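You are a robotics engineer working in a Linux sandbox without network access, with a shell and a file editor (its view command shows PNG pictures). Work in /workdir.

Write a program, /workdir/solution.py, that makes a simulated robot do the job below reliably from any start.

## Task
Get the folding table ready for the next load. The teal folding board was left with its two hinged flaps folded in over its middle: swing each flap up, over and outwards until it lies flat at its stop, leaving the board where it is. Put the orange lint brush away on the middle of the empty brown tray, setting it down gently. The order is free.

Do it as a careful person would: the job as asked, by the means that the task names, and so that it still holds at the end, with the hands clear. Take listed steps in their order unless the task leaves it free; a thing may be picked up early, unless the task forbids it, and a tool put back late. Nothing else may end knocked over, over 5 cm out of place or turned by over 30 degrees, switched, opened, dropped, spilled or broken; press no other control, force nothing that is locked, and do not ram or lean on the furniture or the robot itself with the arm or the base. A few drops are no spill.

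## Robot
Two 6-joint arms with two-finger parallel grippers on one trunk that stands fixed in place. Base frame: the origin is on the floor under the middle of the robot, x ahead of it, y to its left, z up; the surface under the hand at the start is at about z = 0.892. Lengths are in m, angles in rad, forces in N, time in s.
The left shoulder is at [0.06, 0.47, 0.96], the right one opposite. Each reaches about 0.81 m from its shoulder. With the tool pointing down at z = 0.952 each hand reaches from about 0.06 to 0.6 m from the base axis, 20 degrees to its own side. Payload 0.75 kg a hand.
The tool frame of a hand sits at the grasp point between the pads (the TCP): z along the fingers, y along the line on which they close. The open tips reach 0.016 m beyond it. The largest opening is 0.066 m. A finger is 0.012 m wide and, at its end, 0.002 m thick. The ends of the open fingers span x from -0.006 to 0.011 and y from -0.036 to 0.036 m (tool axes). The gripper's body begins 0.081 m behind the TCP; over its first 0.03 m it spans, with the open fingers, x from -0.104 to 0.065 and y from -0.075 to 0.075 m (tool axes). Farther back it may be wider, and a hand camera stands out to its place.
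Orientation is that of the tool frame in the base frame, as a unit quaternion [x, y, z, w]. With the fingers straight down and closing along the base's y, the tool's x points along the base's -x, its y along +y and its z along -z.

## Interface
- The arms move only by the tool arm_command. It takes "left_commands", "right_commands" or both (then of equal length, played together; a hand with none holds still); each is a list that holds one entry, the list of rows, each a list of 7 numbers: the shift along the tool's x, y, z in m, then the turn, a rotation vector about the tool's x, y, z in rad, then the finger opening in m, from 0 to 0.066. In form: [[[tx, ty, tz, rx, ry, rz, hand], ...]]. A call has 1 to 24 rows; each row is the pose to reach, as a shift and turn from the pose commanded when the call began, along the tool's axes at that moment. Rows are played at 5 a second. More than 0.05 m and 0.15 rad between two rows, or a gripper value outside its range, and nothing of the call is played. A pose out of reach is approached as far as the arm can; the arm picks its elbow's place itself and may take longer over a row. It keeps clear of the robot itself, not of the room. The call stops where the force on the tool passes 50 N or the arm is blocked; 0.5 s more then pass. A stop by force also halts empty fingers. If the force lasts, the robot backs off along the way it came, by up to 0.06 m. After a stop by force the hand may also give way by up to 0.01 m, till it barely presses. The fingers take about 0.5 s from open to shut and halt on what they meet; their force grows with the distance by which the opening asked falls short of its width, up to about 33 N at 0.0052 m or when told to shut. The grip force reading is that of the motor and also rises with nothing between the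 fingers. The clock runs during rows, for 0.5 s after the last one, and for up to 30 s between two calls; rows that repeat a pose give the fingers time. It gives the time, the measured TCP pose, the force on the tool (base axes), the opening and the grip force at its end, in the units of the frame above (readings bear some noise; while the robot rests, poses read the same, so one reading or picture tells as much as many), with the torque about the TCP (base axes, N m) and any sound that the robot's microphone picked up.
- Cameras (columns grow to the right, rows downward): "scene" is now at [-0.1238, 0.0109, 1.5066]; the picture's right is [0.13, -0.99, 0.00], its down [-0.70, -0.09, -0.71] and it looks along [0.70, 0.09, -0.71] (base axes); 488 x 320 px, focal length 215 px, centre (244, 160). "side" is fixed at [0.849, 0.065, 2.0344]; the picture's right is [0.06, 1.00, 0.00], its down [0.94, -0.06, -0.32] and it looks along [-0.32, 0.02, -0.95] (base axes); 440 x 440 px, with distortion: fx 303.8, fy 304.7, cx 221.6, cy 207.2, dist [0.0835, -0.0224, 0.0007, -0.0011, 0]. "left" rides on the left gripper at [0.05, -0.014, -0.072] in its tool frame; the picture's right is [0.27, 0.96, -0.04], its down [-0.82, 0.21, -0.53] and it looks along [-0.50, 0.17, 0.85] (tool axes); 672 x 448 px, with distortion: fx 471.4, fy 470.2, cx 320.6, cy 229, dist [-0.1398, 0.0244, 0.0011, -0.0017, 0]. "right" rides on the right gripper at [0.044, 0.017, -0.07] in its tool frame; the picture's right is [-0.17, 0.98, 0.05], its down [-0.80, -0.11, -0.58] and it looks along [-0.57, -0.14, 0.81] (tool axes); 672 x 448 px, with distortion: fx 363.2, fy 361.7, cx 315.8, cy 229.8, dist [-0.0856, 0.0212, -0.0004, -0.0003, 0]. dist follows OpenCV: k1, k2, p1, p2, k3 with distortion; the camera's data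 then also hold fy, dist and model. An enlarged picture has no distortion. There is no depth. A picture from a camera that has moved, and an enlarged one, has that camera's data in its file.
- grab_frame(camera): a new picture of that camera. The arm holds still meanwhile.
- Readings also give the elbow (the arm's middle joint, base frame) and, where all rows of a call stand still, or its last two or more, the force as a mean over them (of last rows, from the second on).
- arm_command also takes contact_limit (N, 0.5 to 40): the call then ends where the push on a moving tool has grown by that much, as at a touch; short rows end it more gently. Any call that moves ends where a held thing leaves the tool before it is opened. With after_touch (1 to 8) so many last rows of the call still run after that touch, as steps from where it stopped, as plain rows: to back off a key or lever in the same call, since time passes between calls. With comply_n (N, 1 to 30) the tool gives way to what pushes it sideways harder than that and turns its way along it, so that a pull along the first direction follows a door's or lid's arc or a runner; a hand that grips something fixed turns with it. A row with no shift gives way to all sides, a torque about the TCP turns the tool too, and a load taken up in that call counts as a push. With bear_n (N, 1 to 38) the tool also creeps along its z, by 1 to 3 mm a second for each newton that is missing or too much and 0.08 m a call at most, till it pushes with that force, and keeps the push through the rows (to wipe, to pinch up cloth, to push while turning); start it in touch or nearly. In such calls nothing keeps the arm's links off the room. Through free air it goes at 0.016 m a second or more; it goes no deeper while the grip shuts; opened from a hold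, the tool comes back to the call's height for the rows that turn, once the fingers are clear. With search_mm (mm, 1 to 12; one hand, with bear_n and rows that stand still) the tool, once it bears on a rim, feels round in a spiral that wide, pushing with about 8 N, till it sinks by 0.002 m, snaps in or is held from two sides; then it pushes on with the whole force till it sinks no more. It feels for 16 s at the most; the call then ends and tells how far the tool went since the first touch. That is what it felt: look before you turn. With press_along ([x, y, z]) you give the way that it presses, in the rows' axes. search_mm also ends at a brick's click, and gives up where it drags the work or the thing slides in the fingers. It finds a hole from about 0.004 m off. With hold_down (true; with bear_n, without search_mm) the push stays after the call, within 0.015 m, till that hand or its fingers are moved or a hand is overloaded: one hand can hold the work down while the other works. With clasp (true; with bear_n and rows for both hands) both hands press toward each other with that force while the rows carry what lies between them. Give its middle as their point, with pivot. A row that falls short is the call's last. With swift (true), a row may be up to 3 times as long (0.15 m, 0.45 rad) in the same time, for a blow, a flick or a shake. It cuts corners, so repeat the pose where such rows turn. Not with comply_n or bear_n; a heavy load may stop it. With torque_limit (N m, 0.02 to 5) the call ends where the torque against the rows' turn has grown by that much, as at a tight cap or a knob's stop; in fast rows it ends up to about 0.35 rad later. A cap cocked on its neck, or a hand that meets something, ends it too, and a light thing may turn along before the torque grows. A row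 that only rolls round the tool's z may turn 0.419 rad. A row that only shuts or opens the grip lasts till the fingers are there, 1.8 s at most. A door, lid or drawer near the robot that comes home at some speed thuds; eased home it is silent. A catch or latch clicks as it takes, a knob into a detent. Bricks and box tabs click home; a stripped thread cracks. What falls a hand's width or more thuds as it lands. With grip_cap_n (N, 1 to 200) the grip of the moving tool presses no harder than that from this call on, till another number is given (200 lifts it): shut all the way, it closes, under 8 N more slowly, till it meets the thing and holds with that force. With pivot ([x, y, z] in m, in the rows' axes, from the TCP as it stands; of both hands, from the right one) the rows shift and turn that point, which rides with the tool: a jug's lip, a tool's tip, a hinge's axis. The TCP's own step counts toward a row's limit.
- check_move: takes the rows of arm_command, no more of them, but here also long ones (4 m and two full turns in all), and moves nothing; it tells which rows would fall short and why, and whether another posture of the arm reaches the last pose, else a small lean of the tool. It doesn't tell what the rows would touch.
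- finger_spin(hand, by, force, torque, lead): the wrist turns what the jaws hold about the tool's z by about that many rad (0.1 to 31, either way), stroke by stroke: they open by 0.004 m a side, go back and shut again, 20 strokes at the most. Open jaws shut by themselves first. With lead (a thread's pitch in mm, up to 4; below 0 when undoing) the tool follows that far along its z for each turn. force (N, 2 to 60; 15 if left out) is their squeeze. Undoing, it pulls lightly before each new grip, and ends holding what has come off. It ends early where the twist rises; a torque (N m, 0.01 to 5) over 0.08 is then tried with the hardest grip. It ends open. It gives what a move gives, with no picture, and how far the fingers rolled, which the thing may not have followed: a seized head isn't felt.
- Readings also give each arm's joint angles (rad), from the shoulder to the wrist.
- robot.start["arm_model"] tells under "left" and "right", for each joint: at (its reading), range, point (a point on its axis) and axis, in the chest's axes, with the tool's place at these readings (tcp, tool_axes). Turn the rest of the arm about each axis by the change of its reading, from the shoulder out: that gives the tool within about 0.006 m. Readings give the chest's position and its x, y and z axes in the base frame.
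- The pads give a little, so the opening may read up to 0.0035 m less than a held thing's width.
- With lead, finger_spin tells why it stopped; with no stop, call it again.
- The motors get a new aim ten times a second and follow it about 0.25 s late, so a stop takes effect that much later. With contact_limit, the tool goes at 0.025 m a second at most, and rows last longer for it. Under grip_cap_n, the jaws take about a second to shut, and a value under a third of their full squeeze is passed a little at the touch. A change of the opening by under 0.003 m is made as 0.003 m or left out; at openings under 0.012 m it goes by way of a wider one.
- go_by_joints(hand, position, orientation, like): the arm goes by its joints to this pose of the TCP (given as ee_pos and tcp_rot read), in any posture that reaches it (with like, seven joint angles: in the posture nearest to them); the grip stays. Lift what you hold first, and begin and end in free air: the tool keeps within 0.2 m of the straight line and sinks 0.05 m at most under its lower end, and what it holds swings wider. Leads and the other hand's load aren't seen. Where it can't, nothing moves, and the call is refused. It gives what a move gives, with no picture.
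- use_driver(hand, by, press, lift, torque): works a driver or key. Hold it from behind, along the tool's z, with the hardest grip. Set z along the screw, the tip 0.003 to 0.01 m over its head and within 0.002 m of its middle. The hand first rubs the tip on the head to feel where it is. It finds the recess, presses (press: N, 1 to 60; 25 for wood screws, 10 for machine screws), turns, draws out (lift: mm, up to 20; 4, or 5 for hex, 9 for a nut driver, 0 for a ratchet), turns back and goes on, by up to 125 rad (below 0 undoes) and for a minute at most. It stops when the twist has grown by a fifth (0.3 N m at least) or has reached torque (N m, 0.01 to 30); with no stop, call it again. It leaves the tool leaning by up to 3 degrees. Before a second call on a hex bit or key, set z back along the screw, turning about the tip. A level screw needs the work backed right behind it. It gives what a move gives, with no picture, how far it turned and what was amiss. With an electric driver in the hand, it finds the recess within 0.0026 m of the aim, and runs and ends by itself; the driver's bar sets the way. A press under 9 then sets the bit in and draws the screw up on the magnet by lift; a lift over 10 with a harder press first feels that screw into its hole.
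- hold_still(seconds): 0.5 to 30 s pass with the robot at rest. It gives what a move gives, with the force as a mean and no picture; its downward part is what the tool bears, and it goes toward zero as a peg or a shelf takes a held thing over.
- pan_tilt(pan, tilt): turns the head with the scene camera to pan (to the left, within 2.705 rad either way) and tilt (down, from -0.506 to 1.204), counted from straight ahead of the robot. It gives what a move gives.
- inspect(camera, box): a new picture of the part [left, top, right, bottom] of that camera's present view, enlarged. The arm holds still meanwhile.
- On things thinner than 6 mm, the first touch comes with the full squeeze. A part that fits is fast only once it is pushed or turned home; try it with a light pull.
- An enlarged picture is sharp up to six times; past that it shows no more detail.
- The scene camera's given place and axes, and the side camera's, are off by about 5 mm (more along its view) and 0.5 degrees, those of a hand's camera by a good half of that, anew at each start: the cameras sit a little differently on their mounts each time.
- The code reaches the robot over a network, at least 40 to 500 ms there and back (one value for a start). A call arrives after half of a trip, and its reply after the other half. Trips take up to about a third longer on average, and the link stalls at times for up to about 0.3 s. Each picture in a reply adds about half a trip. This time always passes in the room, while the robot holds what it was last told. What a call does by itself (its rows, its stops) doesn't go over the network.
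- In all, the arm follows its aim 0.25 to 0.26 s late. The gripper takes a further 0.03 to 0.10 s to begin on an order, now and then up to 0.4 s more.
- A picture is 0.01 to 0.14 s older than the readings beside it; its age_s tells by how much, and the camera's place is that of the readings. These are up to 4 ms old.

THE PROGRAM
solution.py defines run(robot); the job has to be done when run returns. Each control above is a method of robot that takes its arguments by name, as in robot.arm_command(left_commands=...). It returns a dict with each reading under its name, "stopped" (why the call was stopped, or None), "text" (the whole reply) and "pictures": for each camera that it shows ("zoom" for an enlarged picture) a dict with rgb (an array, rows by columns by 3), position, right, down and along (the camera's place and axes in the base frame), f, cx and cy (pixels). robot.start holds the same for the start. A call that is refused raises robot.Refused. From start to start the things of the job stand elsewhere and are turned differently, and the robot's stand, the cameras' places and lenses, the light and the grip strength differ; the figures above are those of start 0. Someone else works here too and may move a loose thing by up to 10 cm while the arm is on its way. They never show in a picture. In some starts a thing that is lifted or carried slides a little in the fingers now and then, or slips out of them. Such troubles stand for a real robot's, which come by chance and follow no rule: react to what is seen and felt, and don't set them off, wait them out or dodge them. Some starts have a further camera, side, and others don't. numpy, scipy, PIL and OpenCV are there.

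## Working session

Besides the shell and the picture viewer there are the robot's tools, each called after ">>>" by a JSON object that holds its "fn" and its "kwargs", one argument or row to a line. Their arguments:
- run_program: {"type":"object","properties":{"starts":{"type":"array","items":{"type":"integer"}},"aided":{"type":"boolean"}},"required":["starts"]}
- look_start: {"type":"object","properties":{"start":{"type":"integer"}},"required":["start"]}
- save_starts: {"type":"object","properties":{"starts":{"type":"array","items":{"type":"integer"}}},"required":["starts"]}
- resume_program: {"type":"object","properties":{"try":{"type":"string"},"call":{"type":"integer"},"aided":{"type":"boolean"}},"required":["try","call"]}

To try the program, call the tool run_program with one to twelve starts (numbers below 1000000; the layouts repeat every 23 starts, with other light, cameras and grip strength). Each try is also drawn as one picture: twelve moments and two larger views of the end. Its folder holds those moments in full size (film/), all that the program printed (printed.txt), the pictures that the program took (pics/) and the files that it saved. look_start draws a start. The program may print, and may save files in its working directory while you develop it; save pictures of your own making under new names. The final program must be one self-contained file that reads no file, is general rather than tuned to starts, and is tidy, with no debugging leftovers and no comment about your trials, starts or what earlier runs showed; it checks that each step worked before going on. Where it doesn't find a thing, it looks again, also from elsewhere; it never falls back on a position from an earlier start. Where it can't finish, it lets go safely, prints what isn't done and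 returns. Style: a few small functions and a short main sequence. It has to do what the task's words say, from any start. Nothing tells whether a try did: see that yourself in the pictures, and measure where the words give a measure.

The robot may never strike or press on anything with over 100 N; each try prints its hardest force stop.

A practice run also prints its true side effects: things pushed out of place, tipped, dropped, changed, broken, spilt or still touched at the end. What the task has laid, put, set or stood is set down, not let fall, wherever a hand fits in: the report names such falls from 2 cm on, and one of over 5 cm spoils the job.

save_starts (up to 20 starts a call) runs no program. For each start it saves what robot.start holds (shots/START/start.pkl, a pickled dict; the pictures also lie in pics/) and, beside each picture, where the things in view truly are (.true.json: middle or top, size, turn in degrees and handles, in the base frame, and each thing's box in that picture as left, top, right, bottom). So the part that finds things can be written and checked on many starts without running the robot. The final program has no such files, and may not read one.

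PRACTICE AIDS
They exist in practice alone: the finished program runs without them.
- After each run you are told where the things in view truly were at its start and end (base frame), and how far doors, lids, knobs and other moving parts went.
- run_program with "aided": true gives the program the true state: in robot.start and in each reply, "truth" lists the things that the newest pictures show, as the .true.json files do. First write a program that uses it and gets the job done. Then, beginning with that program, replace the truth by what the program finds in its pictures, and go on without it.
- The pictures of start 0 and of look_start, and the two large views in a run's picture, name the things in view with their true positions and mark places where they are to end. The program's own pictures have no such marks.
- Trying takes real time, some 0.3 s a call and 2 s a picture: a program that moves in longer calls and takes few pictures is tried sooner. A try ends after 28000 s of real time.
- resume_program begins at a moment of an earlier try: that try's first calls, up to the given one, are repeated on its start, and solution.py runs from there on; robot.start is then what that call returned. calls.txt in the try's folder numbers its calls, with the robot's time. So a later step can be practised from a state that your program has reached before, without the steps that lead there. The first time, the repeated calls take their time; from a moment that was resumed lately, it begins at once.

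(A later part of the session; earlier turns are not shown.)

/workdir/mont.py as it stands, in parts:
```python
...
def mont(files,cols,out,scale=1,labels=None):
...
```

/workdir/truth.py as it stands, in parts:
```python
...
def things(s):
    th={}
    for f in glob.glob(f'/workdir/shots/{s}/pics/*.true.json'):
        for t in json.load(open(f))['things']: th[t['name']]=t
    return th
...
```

View /workdir/v/a.png

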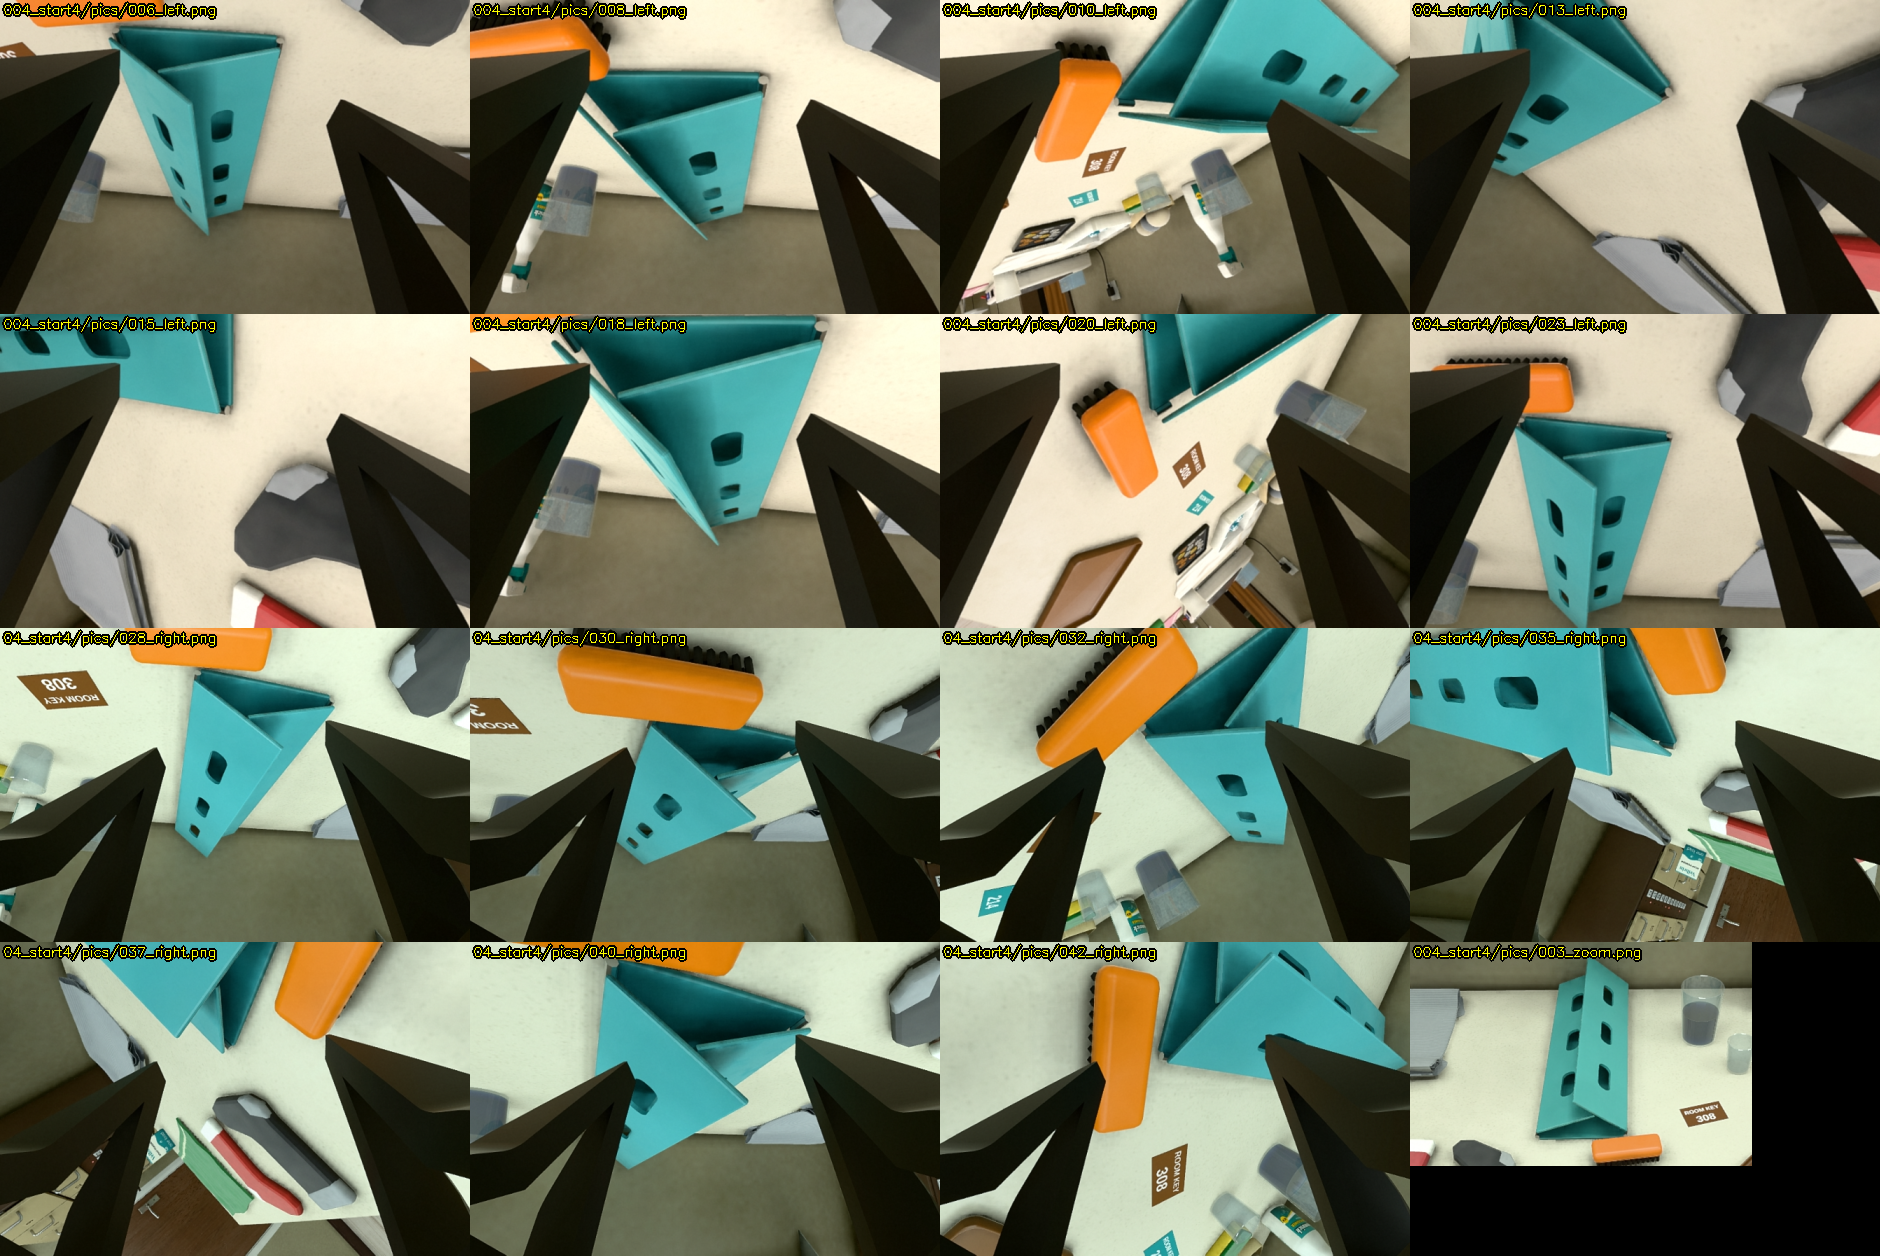

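```bash
cd /workdir; cat > vis.py <<'E'
import numpy as np, cv2
from scipy.spatial.transform import Rotation as Rot
from scipy.optimize import least_squares
from scipy import ndimage
UP=np.array([0,0,1.])
class View:
    def __init__(s,pic):
        s.rgb=pic['rgb']; s.pos=np.array(pic['position'],float)
        s.axes=Rot.from_matrix(np.array([pic['right'],pic['down'],pic['along']]).T).as_matrix()
        s.K=np.array([[pic['f'],0,pic['cx']-.5],[0,pic.get('fy',pic['f']),pic['cy']-.5],[0,0,1]]); s.dist=np.array(pic.get('dist',np.zeros(5)),float)
        im=cv2.GaussianBlur(s.rgb.astype(np.float32),(0,0),0.8)
        lo=im.min(2); s.white=np.median(im[lo>=np.percentile(lo,80)],0)
        s.im=im/s.white
        s.h,s.s,s.v=cv2.split(cv2.cvtColor(s.im,cv2.COLOR_RGB2HSV))
    def norm(s,px): return cv2.undistortPoints(np.float64(px).reshape(-1,1,2),s.K,s.dist).reshape(-1,2)
    def pix(s,P,pos=None,axes=None):
        c=(P-(s.pos if pos is None else pos))@(s.axes if axes is None else axes)
        return cv2.projectPoints(c.reshape(-1,3),np.zeros(3),np.zeros(3),s.K,s.dist)[0].reshape(-1,2)
    def teal(s): return (abs(s.h-186)<24)&(s.s>0.3)&(s.v>0.15)
    def outline(s,m):
        c=max(cv2.findContours(m.astype(np.uint8),cv2.RETR_EXTERNAL,cv2.CHAIN_APPROX_NONE)[0],key=cv2.contourArea)[:,0].astype(float)
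        t=np.roll(c,-3,0)-np.roll(c,3,0); n=np.c_[-t[:,1],t[:,0]]/(np.linalg.norm(t,axis=1)[:,None]+1e-9)
        o=np.round(c+4*n).astype(int); H,W=m.shape
        ok=(o>=0).all(1)&(o<[W,H]).all(1); o=np.clip(o,0,[W-1,H-1])
        ok&=(s.v[o[:,1],o[:,0]]>0.3)&(s.s[o[:,1],o[:,0]]<0.45)
        return (c+.5*n)[ok]
def box(a,b,c): return np.array([[x,y,z] for x in a for y in b for z in c])
def parts(o,yaw,W,ang=(160,140.8),k=(0.018,0.738,0.030,0.061,3.077,0.482,0.036)):
    P=[box((0,k[4]),(-k[5],k[5]),(0.004,k[6]))]
    for sg,a in zip((1,-1),ang):
        f=box((0,k[4]),k[:2],(-k[3],-k[2]))@Rot.from_euler('x',a,degrees=True).as_matrix().T+[0,.5,.067]
        P.append(f*[1,sg,1])
    R=Rot.from_euler('z',yaw).as_matrix()
    return [o+W*p@R.T for p in P]
def sil(P,pos,axes,pts):
    out=[]
    for p in P:
        c=(p-pos)@axes; q=c[:,:2]/np.maximum(c[:,2:],0.01)
        q=q[cv2.convexHull(q.astype(np.float32),returnPoints=False)[:,0]]
        e=np.roll(q,-1,0)-q; n=np.c_[e[:,1],-e[:,0]]/np.linalg.norm(e,axis=1)[:,None]
        out.append((pts@n.T-(q*n).sum(1)).max(1))
    return np.min(out,0)
def draw(v,P,pos,axes,px=None,sc=1):
    im=cv2.resize(v.rgb[:,:,::-1].copy(),None,fx=sc,fy=sc,interpolation=cv2.INTER_CUBIC)
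    for p in P:
        for i in range(8):
            for b in (1,2,4):
                if not i&b:
                    L=np.linspace(p[i],p[i|b],30); c=(L-pos)@axes; L=L[(c[:,2]>0.02)&(np.hypot(c[:,0],c[:,1])<1.5*c[:,2])]
                    if len(L)>1: cv2.polylines(im,[np.int32(((v.pix(L,pos,axes)+.5)*sc-.5)*16)],False,(0,0,255),1,cv2.LINE_AA,4)
    if px is not None:
        for x,y in px: cv2.circle(im,(int((x+.5)*sc),int((y+.5)*sc)),0,(0,255,255))
    return im
def true_board(truth):
    T={t['name']:t for t in truth} if isinstance(truth,list) else truth
    pl,pr=np.array(T['folding board left flap']['pivot']),np.array(T['folding board right flap']['pivot'])
    v=pl-pr;W=np.linalg.norm(v);v/=W;u=np.array([v[1],-v[0],0])
    hl,hr=np.array(T['folding board left flap']['handles'][0]),np.array(T['folding board right flap']['handles'][0])
    M=np.array([[1.5385,.5,.067],[1.5385,-.5,.067],[1.5385-1.344,.5-.639,.067+.281],[1.5385-1.344,-.5+.513,.067+.476]])
    X=np.array([pl,pr,hl,hr])
    r=least_squares(lambda x:(x[:3]+x[4]*M@Rot.from_euler('z',x[3]).as_matrix().T-X).ravel(),[.6,0,.8,0,.16]).x
    return r[:3],r[3],r[4]
E
cat > an1.py <<'E'
from vis import *; import pickle; from mont import mont
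np.set_printoptions(precision=1,suppress=True,linewidth=200)
ims=[]
for s in (0,4,7):
    L=pickle.load(open(f'runs/004_start{s}/log.pkl','rb'))
    o,yaw,W=true_board(L[0][1]['truth']); P=parts(o,yaw,W)
    for e in L[:]:
        if e[0]=='hand':
            v=View(e[2]['pictures'][e[1]]); tcp=np.array(e[3][e[1]+'_ee_pos']); Rt=Rot.from_quat(e[3][e[1]+'_tcp_rot']).as_matrix()
        elif e is L[1]: v=View(e[2]['pictures']['zoom']); tcp=o; Rt=np.eye(3)
        else: continue
        px=v.outline(v.teal()); pts=v.norm(px[::2])
        def cam(x):
            R=Rot.from_rotvec(x[3:]).as_matrix(); return tcp+x[:3]+R@(v.pos-tcp),R@v.axes
        f=lambda x:np.r_[sil(P,*cam(x),pts)*v.K[0,0],x[:3]/.01,x[3:]/.1]
        x=np.zeros(6)
        for fs in (20,4,1): r=least_squares(f,x,loss='cauchy',f_scale=fs,x_scale=.01); x=r.x
        print(s,e[1],'dp mm',x[:3]*1e3,'rot deg',np.degrees(x[3:]),'| tool',Rt.T@x[:3]*1e3,np.degrees(Rt.T@x[3:]),'med %.2f'%np.median(abs(r.fun)),len(pts),'sd',np.sqrt(np.diag(np.linalg.inv(r.jac.T@r.jac)))[:3]*3e3)
        ims.append(draw(v,P,*cam(x),px))
mont([ims[i] for i in (0,1,2,8,9,10,17,18,25)],3,'v/a.png')
E
python3 an1.py
```

```text
0 scene dp mm [-11.6  -8.6   5.4] rot deg [0.5 0.6 0.1] | tool [-11.6  -8.6   5.4] [0.5 0.6 0.1] med 0.24 322 sd [4.5 2.5 4. ]
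0 left dp mm [-4.7 -2.2  7. ] rot deg [ 1.3 -2.7 -1.5] | tool [ 0.9 -2.6 -8.3] [-0.7 -2.5  2. ] med 0.30 462 sd [0.5 1.5 0.9]
0 left dp mm [-6.2 -3.4  5.6] rot deg [ 1.4 -2.8 -1.8] | tool [ 1.7 -4.2 -7.8] [-0.5 -2.6  2.5] med 0.32 462 sd [0.5 0.9 0.6]
0 left dp mm [-4.2  0.9  4.5] rot deg [ 0.1 -2.9 -2. ] | tool [ 0.7 -0.3 -6.2] [-1.7 -2.4  1.9] med 0.55 470 sd [0.7 1.1 1. ]
0 left dp mm [-6.1 -5.3  6. ] rot deg [ 1.6 -2.9 -1.7] | tool [ 5.1 -3.3 -8.1] [ 1.8 -2.   2.5] med 0.25 316 sd [0.4 1.3 0.9]
0 left dp mm [-2.7 -3.9  3.8] rot deg [ 1.6 -2.7 -1.6] | tool [ 4.3 -0.8 -4.3] [ 2.5 -0.3  2.5] med 0.24 278 sd [ 4.8  9.7 12.3]
0 left dp mm [-4.8 -3.4  5.2] rot deg [ 1.5 -2.8 -1.8] | tool [ 0.7 -4.  -6.8] [-0.4 -2.6  2.5] med 0.34 570 sd [0.3 0.6 0.4]
0 left dp mm [-7.4  7.5 15.3] rot deg [ 0.3 -1.9 -2.6] | tool [  6.7   4.  -16.9] [-1.9 -1.3  2.3] med 0.26 356 sd [2.2 5.7 5.7]
0 left dp mm [-5.  -2.3  3.8] rot deg [ 1.1 -3.  -1.4] | tool [ 4.2 -2.6 -4.5] [-1.1 -2.9  1.6] med 0.25 342 sd [0.7 1.9 1.6]
4 scene dp mm [-16.6   4.2  13. ] rot deg [0.2 1.  1. ] | tool [-16.6   4.2  13. ] [0.2 1.  1. ] med 0.25 299 sd [3.6 0.6 3.9]
4 left dp mm [ 5.2  5.5 -4.5] rot deg [-0.5  2.8  2.4] | tool [-0.7  7.   5.4] [ 0.3  2.5 -2.8] med 0.27 401 sd [0.7 1.5 1.2]
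4 left dp mm [ 9.2  5.8 -6.4] rot deg [-0.8  2.5  3.4] | tool [-0.8  9.5  8.3] [-0.2  1.8 -3.9] med 0.31 401 sd [0.5 0.7 0.5]
4 left dp mm [ 8.3  3.1 -6.5] rot deg [-1.1  2.3  3.3] | tool [4.9 4.7 8.6] [ 0.9  1.2 -3.9] med 0.32 387 sd [0.4 0.9 0.5]
4 left dp mm [ 8.7  8.3 -5.5] rot deg [-0.7  2.9  3.1] | tool [-8.6  7.7  6.5] [-1.8  1.2 -3.7] med 0.13 230 sd [1.3 2.1 2.1]
4 left dp mm [ 1.6  9.5 -3.4] rot deg [-1.2  1.8  2.5] | tool [-9.1  4.6  0.4] [-1.  -0.2 -3.2] med 0.05 146 sd [15.4  7.1 14.5]
4 left dp mm [ 8.2  5.5 -4.8] rot deg [-1.2  2.7  3. ] | tool [-0.9  8.8  6.5] [ 0.3  1.7 -3.8] med 0.39 448 sd [0.4 0.8 0.7]
4 left dp mm [-60.5  55.4  62.6] rot deg [ 3.1 -2.9  6.9] | tool [ 19.4 -18.8 -99.6] [-0.8  7.7 -2.4] med 0.37 113 sd [21.1 15.6 20.2]
4 left dp mm [ 2.7  4.9 -3.7] rot deg [-0.2  2.7  1.6] | tool [-0.9  5.3  4. ] [ 0.6  2.6 -1.7] med 0.31 396 sd [0.6 1.9 1.2]
4 right dp mm [-5.3 -5.6 -2.4] rot deg [ 0.3  2.4 -1.6] | tool [ 7.4 -3.1 -0.8] [-0.4  2.1  1.9] med 0.26 335 sd [0.7 1.6 1.9]
4 right dp mm [-4.4 -5.4 -3.9] rot deg [-0.1  2.2 -2. ] | tool [ 7.6 -2.3 -0.3] [0.2 2.  2.2] med 0.29 224 sd [1.  0.8 1. ]
4 right dp mm [-0.5 -2.3 -1.8] rot deg [ 0.5  2.2 -1.6] | tool [ 0.2 -2.9  0.5] [1.1 1.2 2.2] med 0.22 255 sd [0.6 1.4 1.6]
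4 right dp mm [-3.1 -8.3 -6.2] rot deg [-0.1  2.  -2.7] | tool [10.   3.9  0.7] [-0.8  1.8  2.7] med 0.29 297 sd [0.5 1.4 0.8]
4 right dp mm [  1.9 -12.1  -5.9] rot deg [-0.2  1.8 -2.7] | tool [11.   7.8  1.5] [-1.7  1.1  2.5] med 0.23 192 sd [1.9 2.5 1.2]
4 right dp mm [-4.1 -4.5 -3.9] rot deg [-0.2  2.2 -1.6] | tool [ 7.  -1.6 -0.1] [0.1 2.  1.9] med 0.30 339 sd [0.4 0.6 0.5]
4 right dp mm [ 4.4 -2.7  2.2] rot deg [ 0.6  2.1 -1.6] | tool [-4.5  3.3 -0. ] [1.5 0.2 2.3] med 0.27 252 sd [0.8 1.6 1.9]
7 scene dp mm [-3.7 -2.7  7.9] rot deg [-0.2  0.3  0.4] | tool [-3.7 -2.7  7.9] [-0.2  0.3  0.4] med 0.25 333 sd [3.2 0.8 3.4]
7 left dp mm [-4.9  2.9  4.2] rot deg [-1.9  0.3 -0.2] | tool [ 3.2  1.2 -6.2] [ 1.8 -0.4 -0.6] med 0.33 373 sd [0.8 1.9 1.7]
7 left dp mm [-2.2  1.9  3.6] rot deg [-1.7 -0.   0.4] | tool [ 0.4  0.7 -4.5] [ 1.  -0.8 -1.2] med 0.37 367 sd [0.6 1.1 0.6]
7 left dp mm [0.1 0.8 5.9] rot deg [-2.1  0.2  0.3] | tool [-1.5  3.1 -4.8] [ 0.2 -1.6 -1.4] med 0.34 449 sd [0.4 0.9 0.5]
7 left dp mm [-6.9  2.4  2.1] rot deg [-1.6 -0.2 -0. ] | tool [ 3.5  2.8 -6.1] [ 1.4  0.3 -0.8] med 0.33 357 sd [0.6 1.2 1. ]
7 left dp mm [-9.3 -0.7  3.5] rot deg [-1.7  0.4  0.1] | tool [ 4.7  3.7 -7.9] [ 0.4  1.2 -1.2] med 0.27 302 sd [1.  1.9 2.3]
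7 left dp mm [-1.   3.5  2.7] rot deg [-2.2 -0.4  0.3] | tool [ 0.5  2.7 -3.6] [ 1.3 -1.3 -1.2] med 0.41 488 sd [0.6 0.9 0.7]
7 left dp mm [ 5.2 -3.2  1.4] rot deg [-3.7  1.1 -0.8] | tool [-0.4  5.5  3. ] [-0.7 -3.3 -2. ] med 0.37 277 sd [3.4 7.9 5.8]
7 left dp mm [-5.3  2.1  5.4] rot deg [-2.1  0.  -0.6] | tool [ 4.6  1.  -6.3] [ 2.1 -0.4  0.2] med 0.30 361 sd [0.8 2.2 1.6]
7 right dp mm [-10.6  -0.2  -0.2] rot deg [-1.7 -1.9  1.9] | tool [ 7.4  5.9 -4.8] [ 1.  -0.5 -3. ] med 0.30 293 sd [0.8 1.  0.9]
7 right dp mm [-9.1  4.8  2.5] rot deg [-1.7 -1.7  2. ] | tool [ 8.5  4.1 -4.8] [ 0.1 -0.8 -3.1] med 0.27 320 sd [0.6 1.1 1. ]
7 right dp mm [-7.8 -2.5 -1.2] rot deg [-1.5 -2.2  1.6] | tool [ 2.3  7.  -3.8] [ 1.4  0.2 -2.8] med 0.31 339 sd [0.4 1.5 0.8]
7 right dp mm [-3.9 -2.1 -1.2] rot deg [-1.4 -2.   1.7] | tool [-0.7  4.1 -2. ] [ 0.9  0.6 -2.8] med 0.14 213 sd [1.4 2.2 1.1]
7 right dp mm [-9.6  1.1 -0.4] rot deg [-2.  -2.4  1.9] | tool [ 6.   6.6 -3.8] [ 1.4 -0.8 -3.3] med 0.23 386 sd [0.4 0.6 0.5]
7 right dp mm [-6.   6.3  5.5] rot deg [-1.6 -1.4  2.1] | tool [ 8.5  2.6 -5.1] [-0.3 -0.2 -3. ] med 0.27 292 sd [0.8 1.8 1.1]
```

View /workdir/v/a.png

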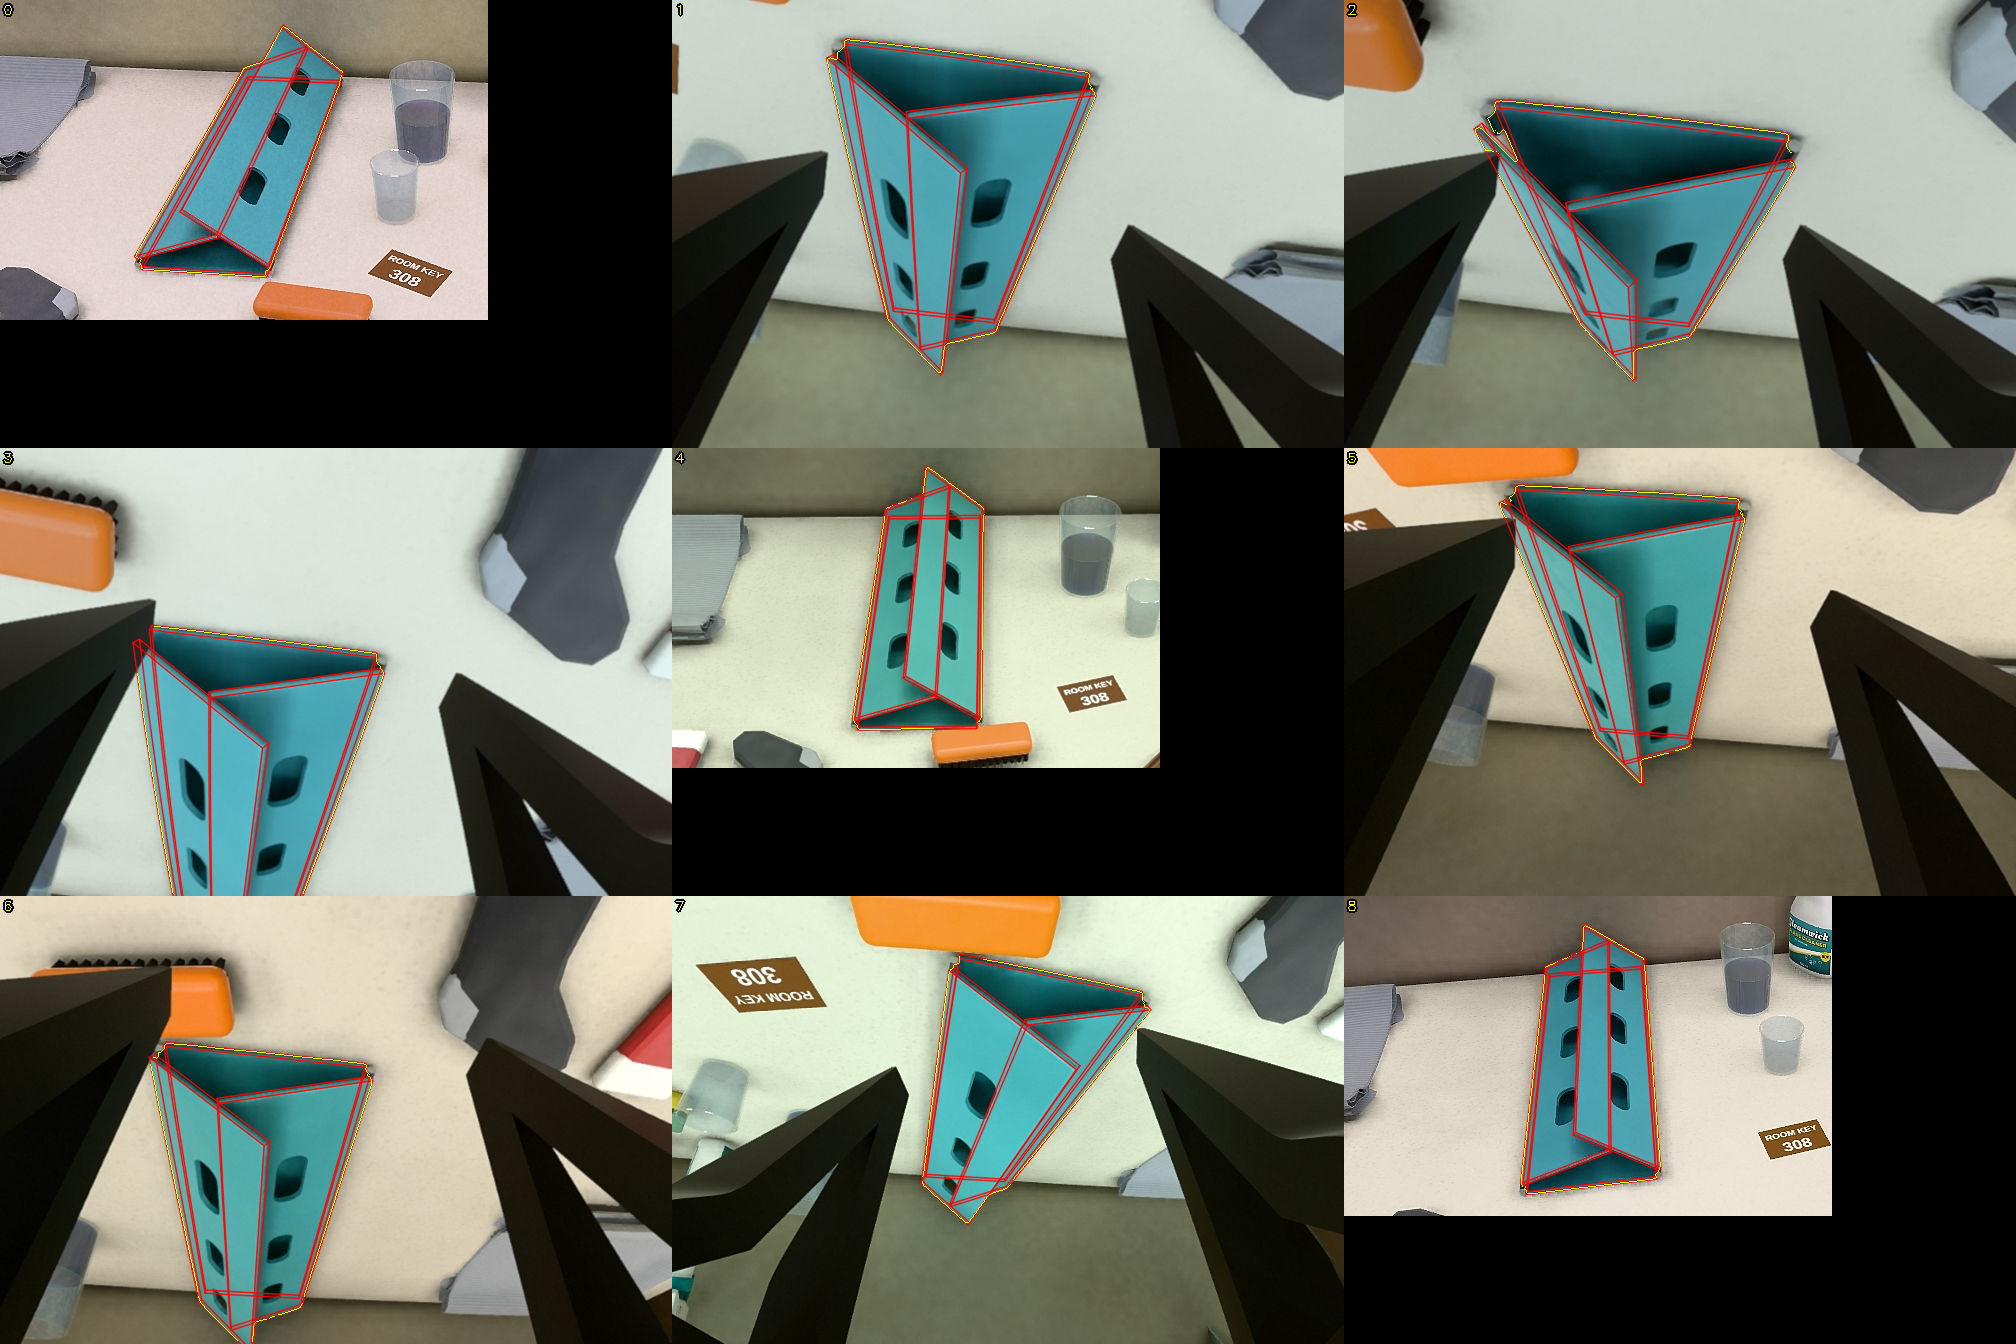

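```bash
cd /workdir; cat > an2.py <<'E'
from vis import *; import pickle; from mont import mont; from truth import things
np.set_printoptions(precision=2,suppress=True,linewidth=220)
ims=[]
for s in range(20):
    st=pickle.load(open(f'shots/{s}/start.pkl','rb')); th=things(s)
    for cam in ('scene','side'):
        v=View(st['pictures'][cam]); out=[]
        for n,dz in (('lint brush',0.018),('amenity tray',-0.003),('folding board right flap',0)):
            p=np.array(th[n]['centre'] if dz else (np.array(th[n]['handles'][0])*.7+.3*np.array(th[n]['centre'])))+[0,0,dz]
            x,y=np.round(v.pix(p)[0]).astype(int)
            try: out.append('%3d %.2f %.2f'%(v.h[y,x],v.s[y,x],v.v[y,x]))
            except: out.append('-')
        print('%2d'%s,cam,v.white.round(),' | '.join(out),end='    ' if cam=='scene' else '\n')
for s in range(20):
    st=pickle.load(open(f'shots/{s}/start.pkl','rb'))
    for side in('left','right'):
        v=View(st['pictures'][side]); R=Rot.from_quat(st[side+'_tcp_rot']).as_matrix(); p=np.array(st[side+'_ee_pos'])
        print(s,side,(v.pos-p)@R*1e3,v.axes[:,2]@R,v.K[0,0],v.rgb.shape[:2],end='   ' if side=='left' else '\n')
        im=v.rgb[:,:,::-1].copy()
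        for y in(-.033,.033):
            for x in (-.006,.006):
                for z in (.016,0,-.016): cv2.circle(im,tuple(np.round(v.pix(p+R@[x,y,z])[0]).astype(int).tolist()),3,(0,0,255) if x>0 else (0,255,0),-1)
        ims.append(im)
mont(ims[2:22],4,'v/a.png',.72)
E
python3 an2.py
```

```text
 0 scene [226. 210. 207.]  22 0.63 0.97 |  27 0.50 0.56 | 192 0.58 0.90     0 side [254. 251. 254.]  15 0.51 1.00 |  13 0.28 0.65 | 194 0.44 0.92
 1 scene [217. 206. 178.]  25 0.69 1.09 |  28 0.49 0.59 | 187 0.59 0.85     1 side [254. 254. 250.]  27 0.48 1.00 |  19 0.31 0.68 | 190 0.53 0.85
 2 scene [201. 226. 199.]  23 0.64 1.09 |  24 0.44 0.64 | 188 0.57 0.67     2 side [244. 228. 227.]  20 0.48 1.02 |  19 0.27 0.64 | 185 0.54 0.89
 3 scene [254. 254. 225.]  32 0.13 0.98 |  23 0.45 0.68 | 188 0.43 1.03     3 side [255. 242. 236.]  20 0.42 0.97 |  15 0.27 0.71 | 187 0.49 0.93
 4 scene [230. 236. 208.]  22 0.59 1.06 |  24 0.47 0.65 | 186 0.52 0.90     4 side [226. 224. 189.]  20 0.55 1.06 |  22 0.39 0.64 | 188 0.57 0.86
 5 scene [225. 213. 190.]  15 0.56 1.08 |  23 0.46 0.65 | 182 0.54 0.93     5 side [221. 222. 212.]  17 0.54 1.06 |  15 0.28 0.71 | 185 0.48 0.96
 6 scene [235. 231. 224.]  24 0.54 1.02 |  25 0.52 0.62 | 189 0.49 0.94     6 side [255. 255. 252.]  23 0.48 1.00 |  18 0.31 0.75 | 185 0.44 0.88
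 7 scene [232. 222. 209.]  24 0.74 1.04 |  29 0.49 0.56 | 192 0.62 0.83     7 side [244. 235. 222.]  20 0.59 0.98 |  19 0.22 0.66 | 192 0.55 0.78
 8 scene [222. 224. 211.]  22 0.51 0.99 |  27 0.44 0.63 | 188 0.53 0.94     8 side [254. 254. 253.]  22 0.51 1.00 |  18 0.36 0.77 | 189 0.52 0.96
 9 scene [221. 220. 206.]  22 0.63 0.94 |  26 0.45 0.55 | 190 0.57 0.84     9 side [253. 226. 223.]  16 0.59 0.97 |  19 0.43 0.57 | 186 0.56 0.82
10 scene [225. 232. 211.]  18 0.55 1.08 |  22 0.41 0.62 | 189 0.54 0.94    10 side [243. 225. 217.]  13 0.48 1.05 |  15 0.34 0.69 | 184 0.54 0.89
11 scene [239. 229. 197.]  23 0.59 1.00 |  26 0.47 0.63 | 184 0.55 0.92    11 side [255. 255. 255.]  47 0.35 1.00 |  32 0.39 0.83 | 180 0.39 1.00
12 scene [238. 235. 224.]  16 0.51 1.01 |  16 0.34 0.74 | 188 0.59 0.95    12 side [241. 237. 222.]  10 0.35 0.97 |  14 0.27 0.71 | 184 0.48 0.86
13 scene [237. 235. 215.]  22 0.64 1.07 |  27 0.51 0.67 | 186 0.57 0.88    13 side [228. 217. 211.]  17 0.54 1.10 |  23 0.36 0.70 | 182 0.47 0.89
14 scene [251. 239. 223.]  27 0.58 0.91 |  29 0.49 0.57 | 194 0.55 0.91    14 side [233. 254. 245.]  25 0.55 0.92 |  22 0.28 0.64 | 194 0.57 0.89
15 scene [221. 208. 207.]  22 0.59 0.92 |  19 0.44 0.63 | 177 0.29 0.21    15 side [255. 241. 226.]  21 0.52 0.88 |  14 0.30 0.64 | 184 0.45 0.79
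16 scene [246. 255. 244.]  28 0.69 1.01 |  28 0.51 0.56 | 181 0.59 0.78    16 side [240. 254. 229.]  25 0.59 0.97 |  20 0.31 0.59 | 184 0.46 0.81
17 scene [246. 240. 251.]  19 0.55 1.04 |  23 0.40 0.60 | 186 0.51 0.92    17 side [251. 240. 227.]  15 0.44 1.01 |  16 0.25 0.68 | 184 0.47 0.95
18 scene [230. 232. 222.]  20 0.66 1.03 |  19 0.46 0.59 | 181 0.56 0.80    18 side [246. 236. 235.]  16 0.46 1.02 |  15 0.29 0.64 | 187 0.55 0.82
19 scene [252. 250. 224.]  24 0.53 0.94 |  28 0.46 0.61 | 190 0.57 0.90    19 side [255. 255. 246.]  23 0.51 0.95 |  23 0.33 0.67 | 188 0.45 0.86
0 left [ 49.73 -14.55 -72.74] [-0.5   0.17  0.85] 471.4 (448, 672)   0 right [ 42.33  15.08 -70.11] [-0.57 -0.14  0.81] 363.2 (448, 672)
1 left [ 48.03  -8.13 -71.48] [-0.53  0.17  0.83] 359.6 (448, 672)   1 right [ 46.44  12.84 -69.81] [-0.63 -0.11  0.77] 398.0 (448, 672)
2 left [ 48.53 -12.78 -71.44] [-0.61  0.1   0.79] 403.4 (448, 672)   2 right [ 47.56  15.7  -70.78] [-0.51 -0.19  0.84] 410.7 (448, 672)
3 left [ 51.98  -7.74 -70.47] [-0.62  0.12  0.77] 346.8 (448, 672)   3 right [ 53.21   6.82 -73.01] [-0.59 -0.18  0.79] 396.8 (448, 672)
4 left [ 43.51 -16.91 -68.91] [-0.61  0.17  0.77] 407.6 (448, 672)   4 right [ 48.68   9.97 -72.72] [-0.63 -0.18  0.76] 366.5 (448, 672)
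5 left [ 47.94  -7.66 -68.93] [-0.58  0.21  0.79] 369.9 (448, 672)   5 right [ 46.5   10.33 -70.5 ] [-0.58 -0.22  0.78] 393.0 (448, 672)
6 left [ 55.97 -12.74 -73.89] [-0.53  0.1   0.84] 427.2 (448, 672)   6 right [ 50.07   8.21 -73.57] [-0.62 -0.12  0.77] 385.4 (448, 672)
7 left [ 53.2  -11.   -69.79] [-0.54  0.2   0.82] 378.4 (448, 672)   7 right [ 47.09  10.46 -73.73] [-0.52 -0.07  0.85] 360.0 (448, 672)
8 left [ 45.18 -10.2  -69.83] [-0.64  0.16  0.75] 378.4 (448, 672)   8 right [ 53.79  13.42 -73.24] [-0.62 -0.23  0.75] 446.8 (448, 672)
9 left [ 53.42  -9.34 -70.46] [-0.51  0.16  0.84] 365.3 (448, 672)   9 right [ 55.7    9.5  -74.64] [-0.63 -0.11  0.77] 421.7 (448, 672)
10 left [ 48.75 -17.61 -73.26] [-0.63  0.16  0.76] 361.0 (448, 672)   10 right [ 47.65  15.28 -72.44] [-0.63 -0.15  0.76] 399.2 (448, 672)
11 left [ 53.69 -20.53 -72.35] [-0.61  0.17  0.78] 419.1 (448, 672)   11 right [ 42.89  15.04 -70.73] [-0.55 -0.19  0.81] 398.5 (448, 672)
12 left [ 44.02 -13.84 -69.55] [-0.52  0.09  0.85] 433.6 (448, 672)   12 right [ 51.68  12.88 -68.25] [-0.52 -0.09  0.85] 408.5 (448, 672)
13 left [ 52.25 -12.92 -69.04] [-0.52  0.19  0.83] 400.9 (448, 672)   13 right [ 50.94  18.5  -74.  ] [-0.62 -0.1   0.78] 412.8 (448, 672)
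14 left [ 54.63 -10.28 -71.48] [-0.56  0.16  0.81] 361.3 (448, 672)   14 right [ 48.58  13.9  -74.88] [-0.56 -0.12  0.82] 410.5 (448, 672)
15 left [ 44.81 -15.81 -68.59] [-0.51  0.15  0.85] 371.2 (448, 672)   15 right [ 43.63  10.26 -68.68] [-0.61 -0.12  0.79] 355.5 (448, 672)
16 left [ 49.23  -8.27 -72.9 ] [-0.59  0.2   0.78] 387.2 (448, 672)   16 right [ 46.39  16.09 -69.59] [-0.6  -0.17  0.78] 429.5 (448, 672)
17 left [ 46.56 -14.81 -73.31] [-0.53  0.14  0.84] 413.9 (448, 672)   17 right [ 50.34  12.42 -73.45] [-0.6  -0.11  0.79] 434.6 (448, 672)
18 left [ 45.19 -13.74 -68.94] [-0.53  0.2   0.82] 408.2 (448, 672)   18 right [ 42.25  15.08 -68.45] [-0.55 -0.08  0.83] 397.3 (448, 672)
19 left [ 53.42 -15.16 -70.17] [-0.63  0.14  0.76] 377.4 (448, 672)   19 right [ 50.42  16.92 -70.14] [-0.58 -0.12  0.81] 372.0 (448, 672)
```

View /workdir/v/a.png

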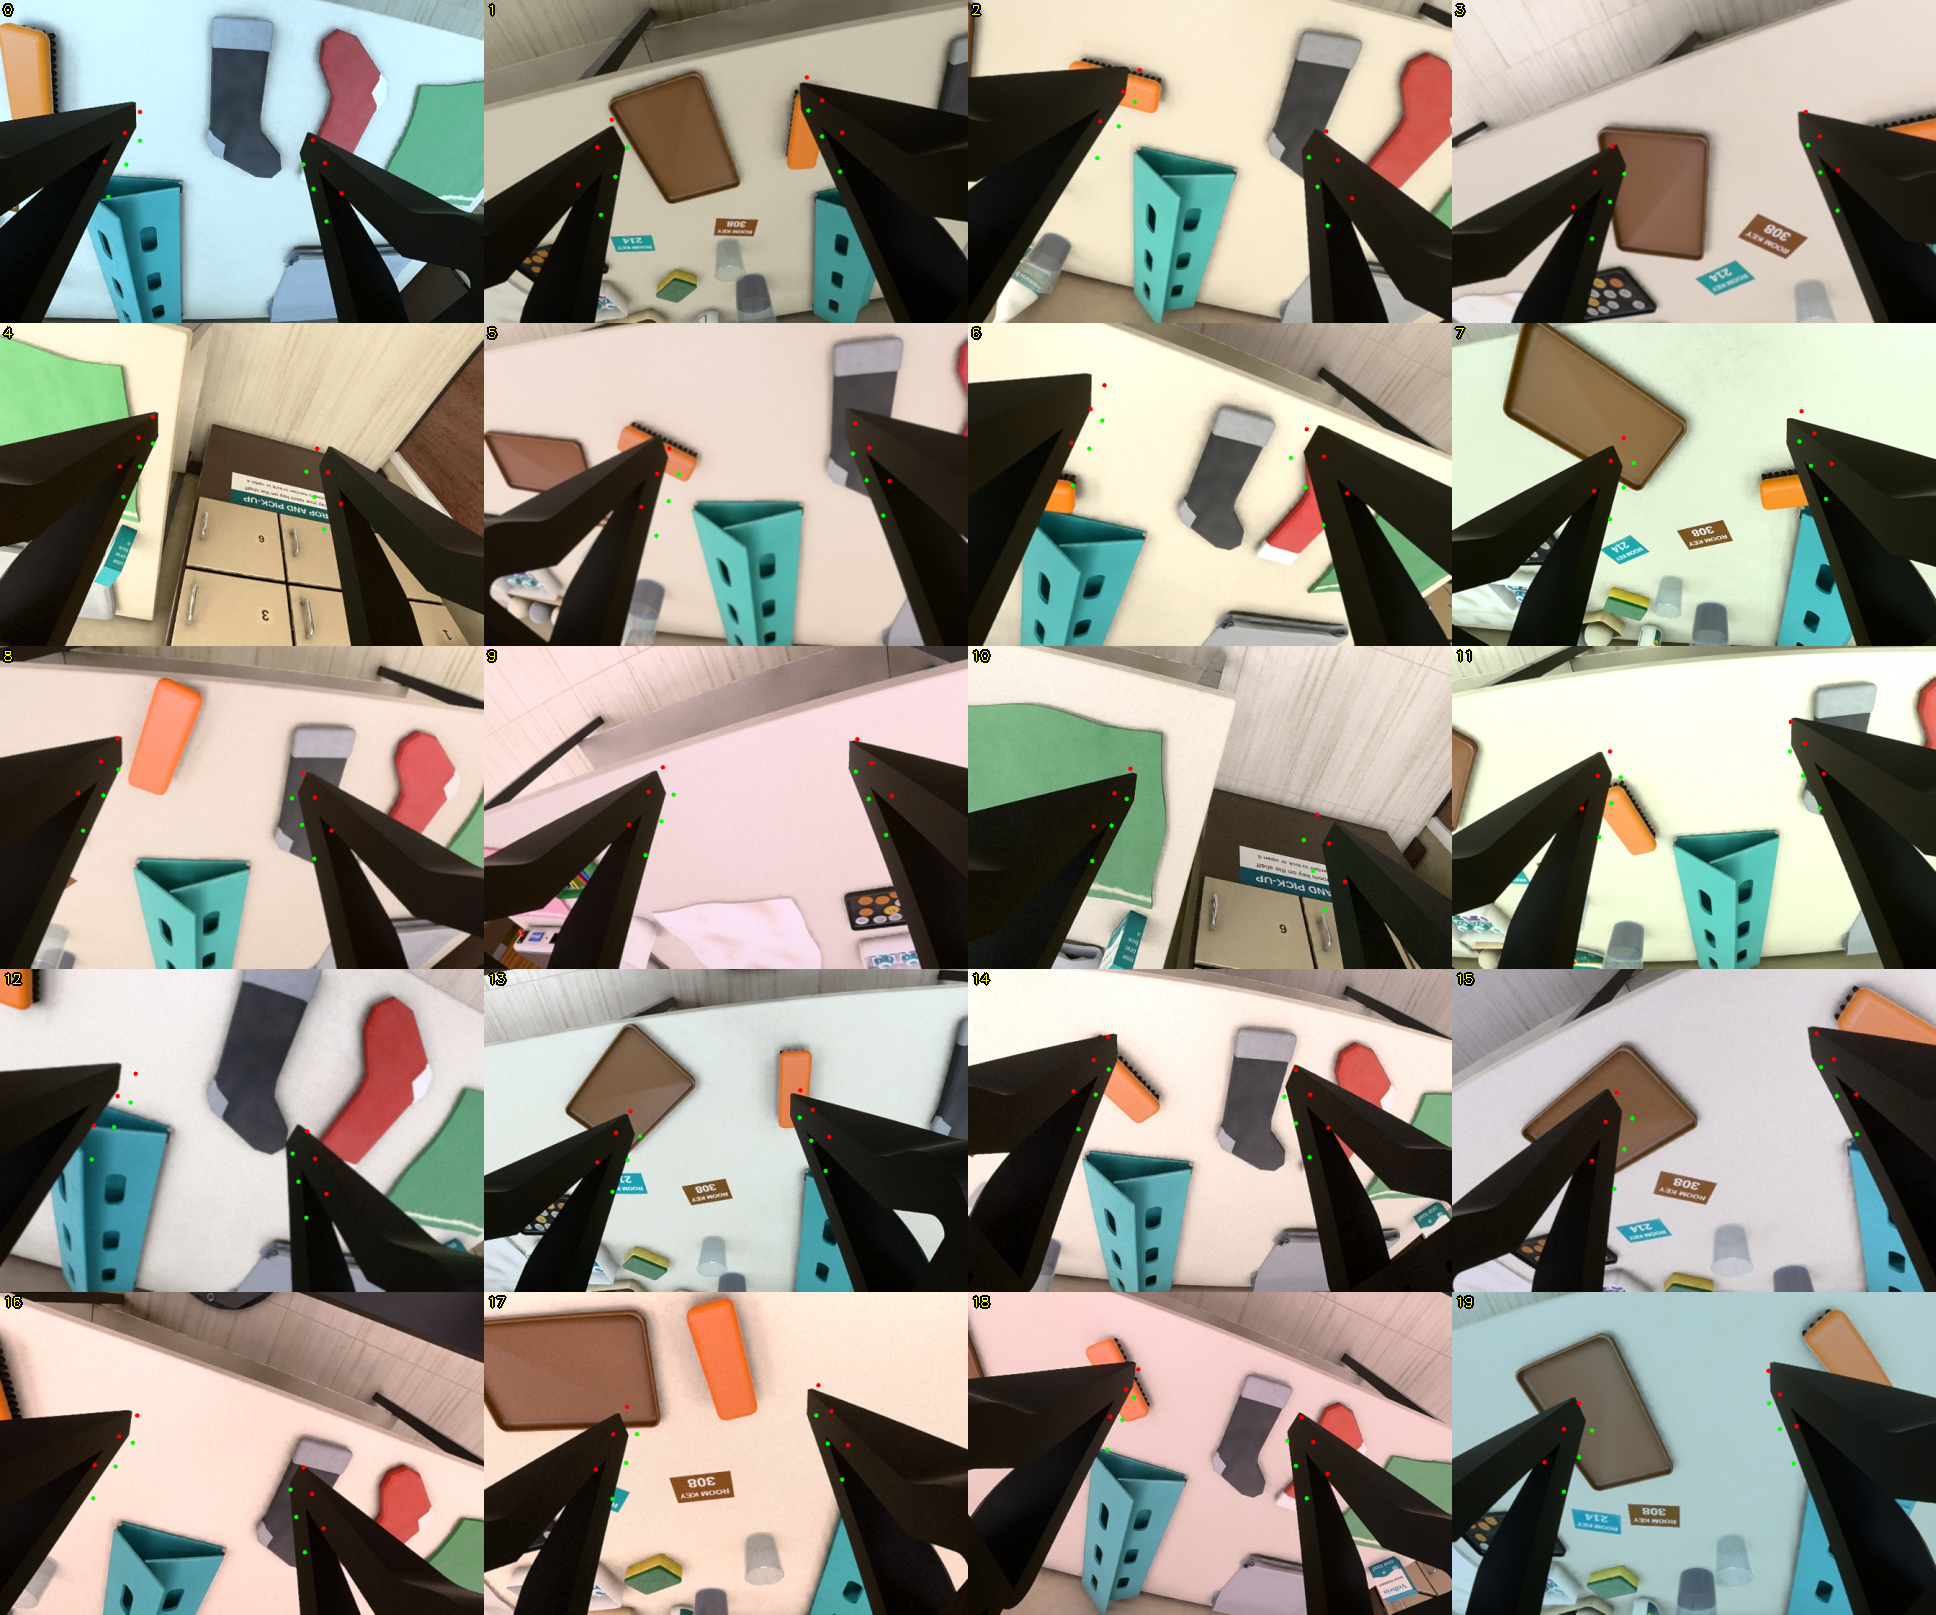

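```bash
cd /workdir; cat > an3.py <<'E'
from vis import *; import pickle; from mont import mont
from scipy.sparse import lil_matrix
np.set_printoptions(precision=2,suppress=True,linewidth=220)
D=[]
for s in range(20):
    st=pickle.load(open(f'shots/{s}/start.pkl','rb'))
    for side in('left','right'):
        v=View(st['pictures'][side]); R=Rot.from_quat(st[side+'_tcp_rot']).as_matrix(); p=np.array(st[side+'_ee_pos'])
        pos,axes=(v.pos-p)@R,R.T@v.axes
        m=v.v<0.3; PX=[]
        for c in cv2.findContours(m.astype(np.uint8),cv2.RETR_LIST,cv2.CHAIN_APPROX_NONE)[0]:
            if len(c)<500: continue
            c=c[:,0].astype(float); t=np.roll(c,-3,0)-np.roll(c,3,0); n=np.c_[-t[:,1],t[:,0]]/(np.linalg.norm(t,axis=1)[:,None]+1e-9)
            out=ndimage.map_coordinates(v.v,(c+4*n).T[::-1],order=1)
            PX.append((c+1.2*n)[out>0.7])
        px=np.vstack(PX); tips=v.pix(np.array([[0,-.033,.016],[0,.033,.016]]),pos,axes)
        px=px[np.linalg.norm(px[:,None]-tips,axis=2).min(1)<0.3*v.K[0,0]]
        if len(px)>250: D.append((v,pos,axes,px,v.norm(px[::4])))
def fingers(k):
    f=np.array([[k[0],33,16],[k[1],33,16],[k[0],35,16],[k[1],35,16],[k[2],k[4],-30],[k[3],k[4],-30],[k[2],k[5],-30],[k[3],k[5],-30]])/1e3
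    return [f,f*[1,-1,1]]
k=np.array([-6,6,-8,15,33,50.]); T=np.zeros((len(D),3))
def res(x):
    k=x[:6];T=x[6:].reshape(-1,3)
    return np.concatenate([np.r_[sil(fingers(k),pos+t/1e3,axes,pts)*400,t/3] for (v,pos,axes,px,pts),t in zip(D,T)])
S=lil_matrix((len(res(np.r_[k,T.ravel()])),6+T.size));S[:,:6]=1;i=0
for j,d in enumerate(D): n=len(d[4])+3;S[i:i+n,6+3*j:9+3*j]=1;i+=n
x=np.r_[k,T.ravel()]
for fs in(10,2): r=least_squares(res,x,jac_sparsity=S,loss='cauchy',f_scale=fs,max_nfev=150); x=r.x
T=x[6:].reshape(-1,3);print(len(D),x[:6],T.mean(0),T.std(0),abs(T).max(0),np.median(abs(r.fun)))
mont([draw(d[0],fingers(x[:6]),d[1]+t/1e3,d[2],d[3]) for d,t in list(zip(D,T))[:4]],2,'v/a.png')
E
time python3 an3.py
```

```text
40 [ -2.87   6.7  -17.46  16.47  36.47  53.58] [-0.19  1.2  -0.35] [2.81 2.22 2.83] [7.86 5.28 7.88] 0.4011583701366339
real	0m26.799s
user	0m26.208s
sys	0m0.688s
```

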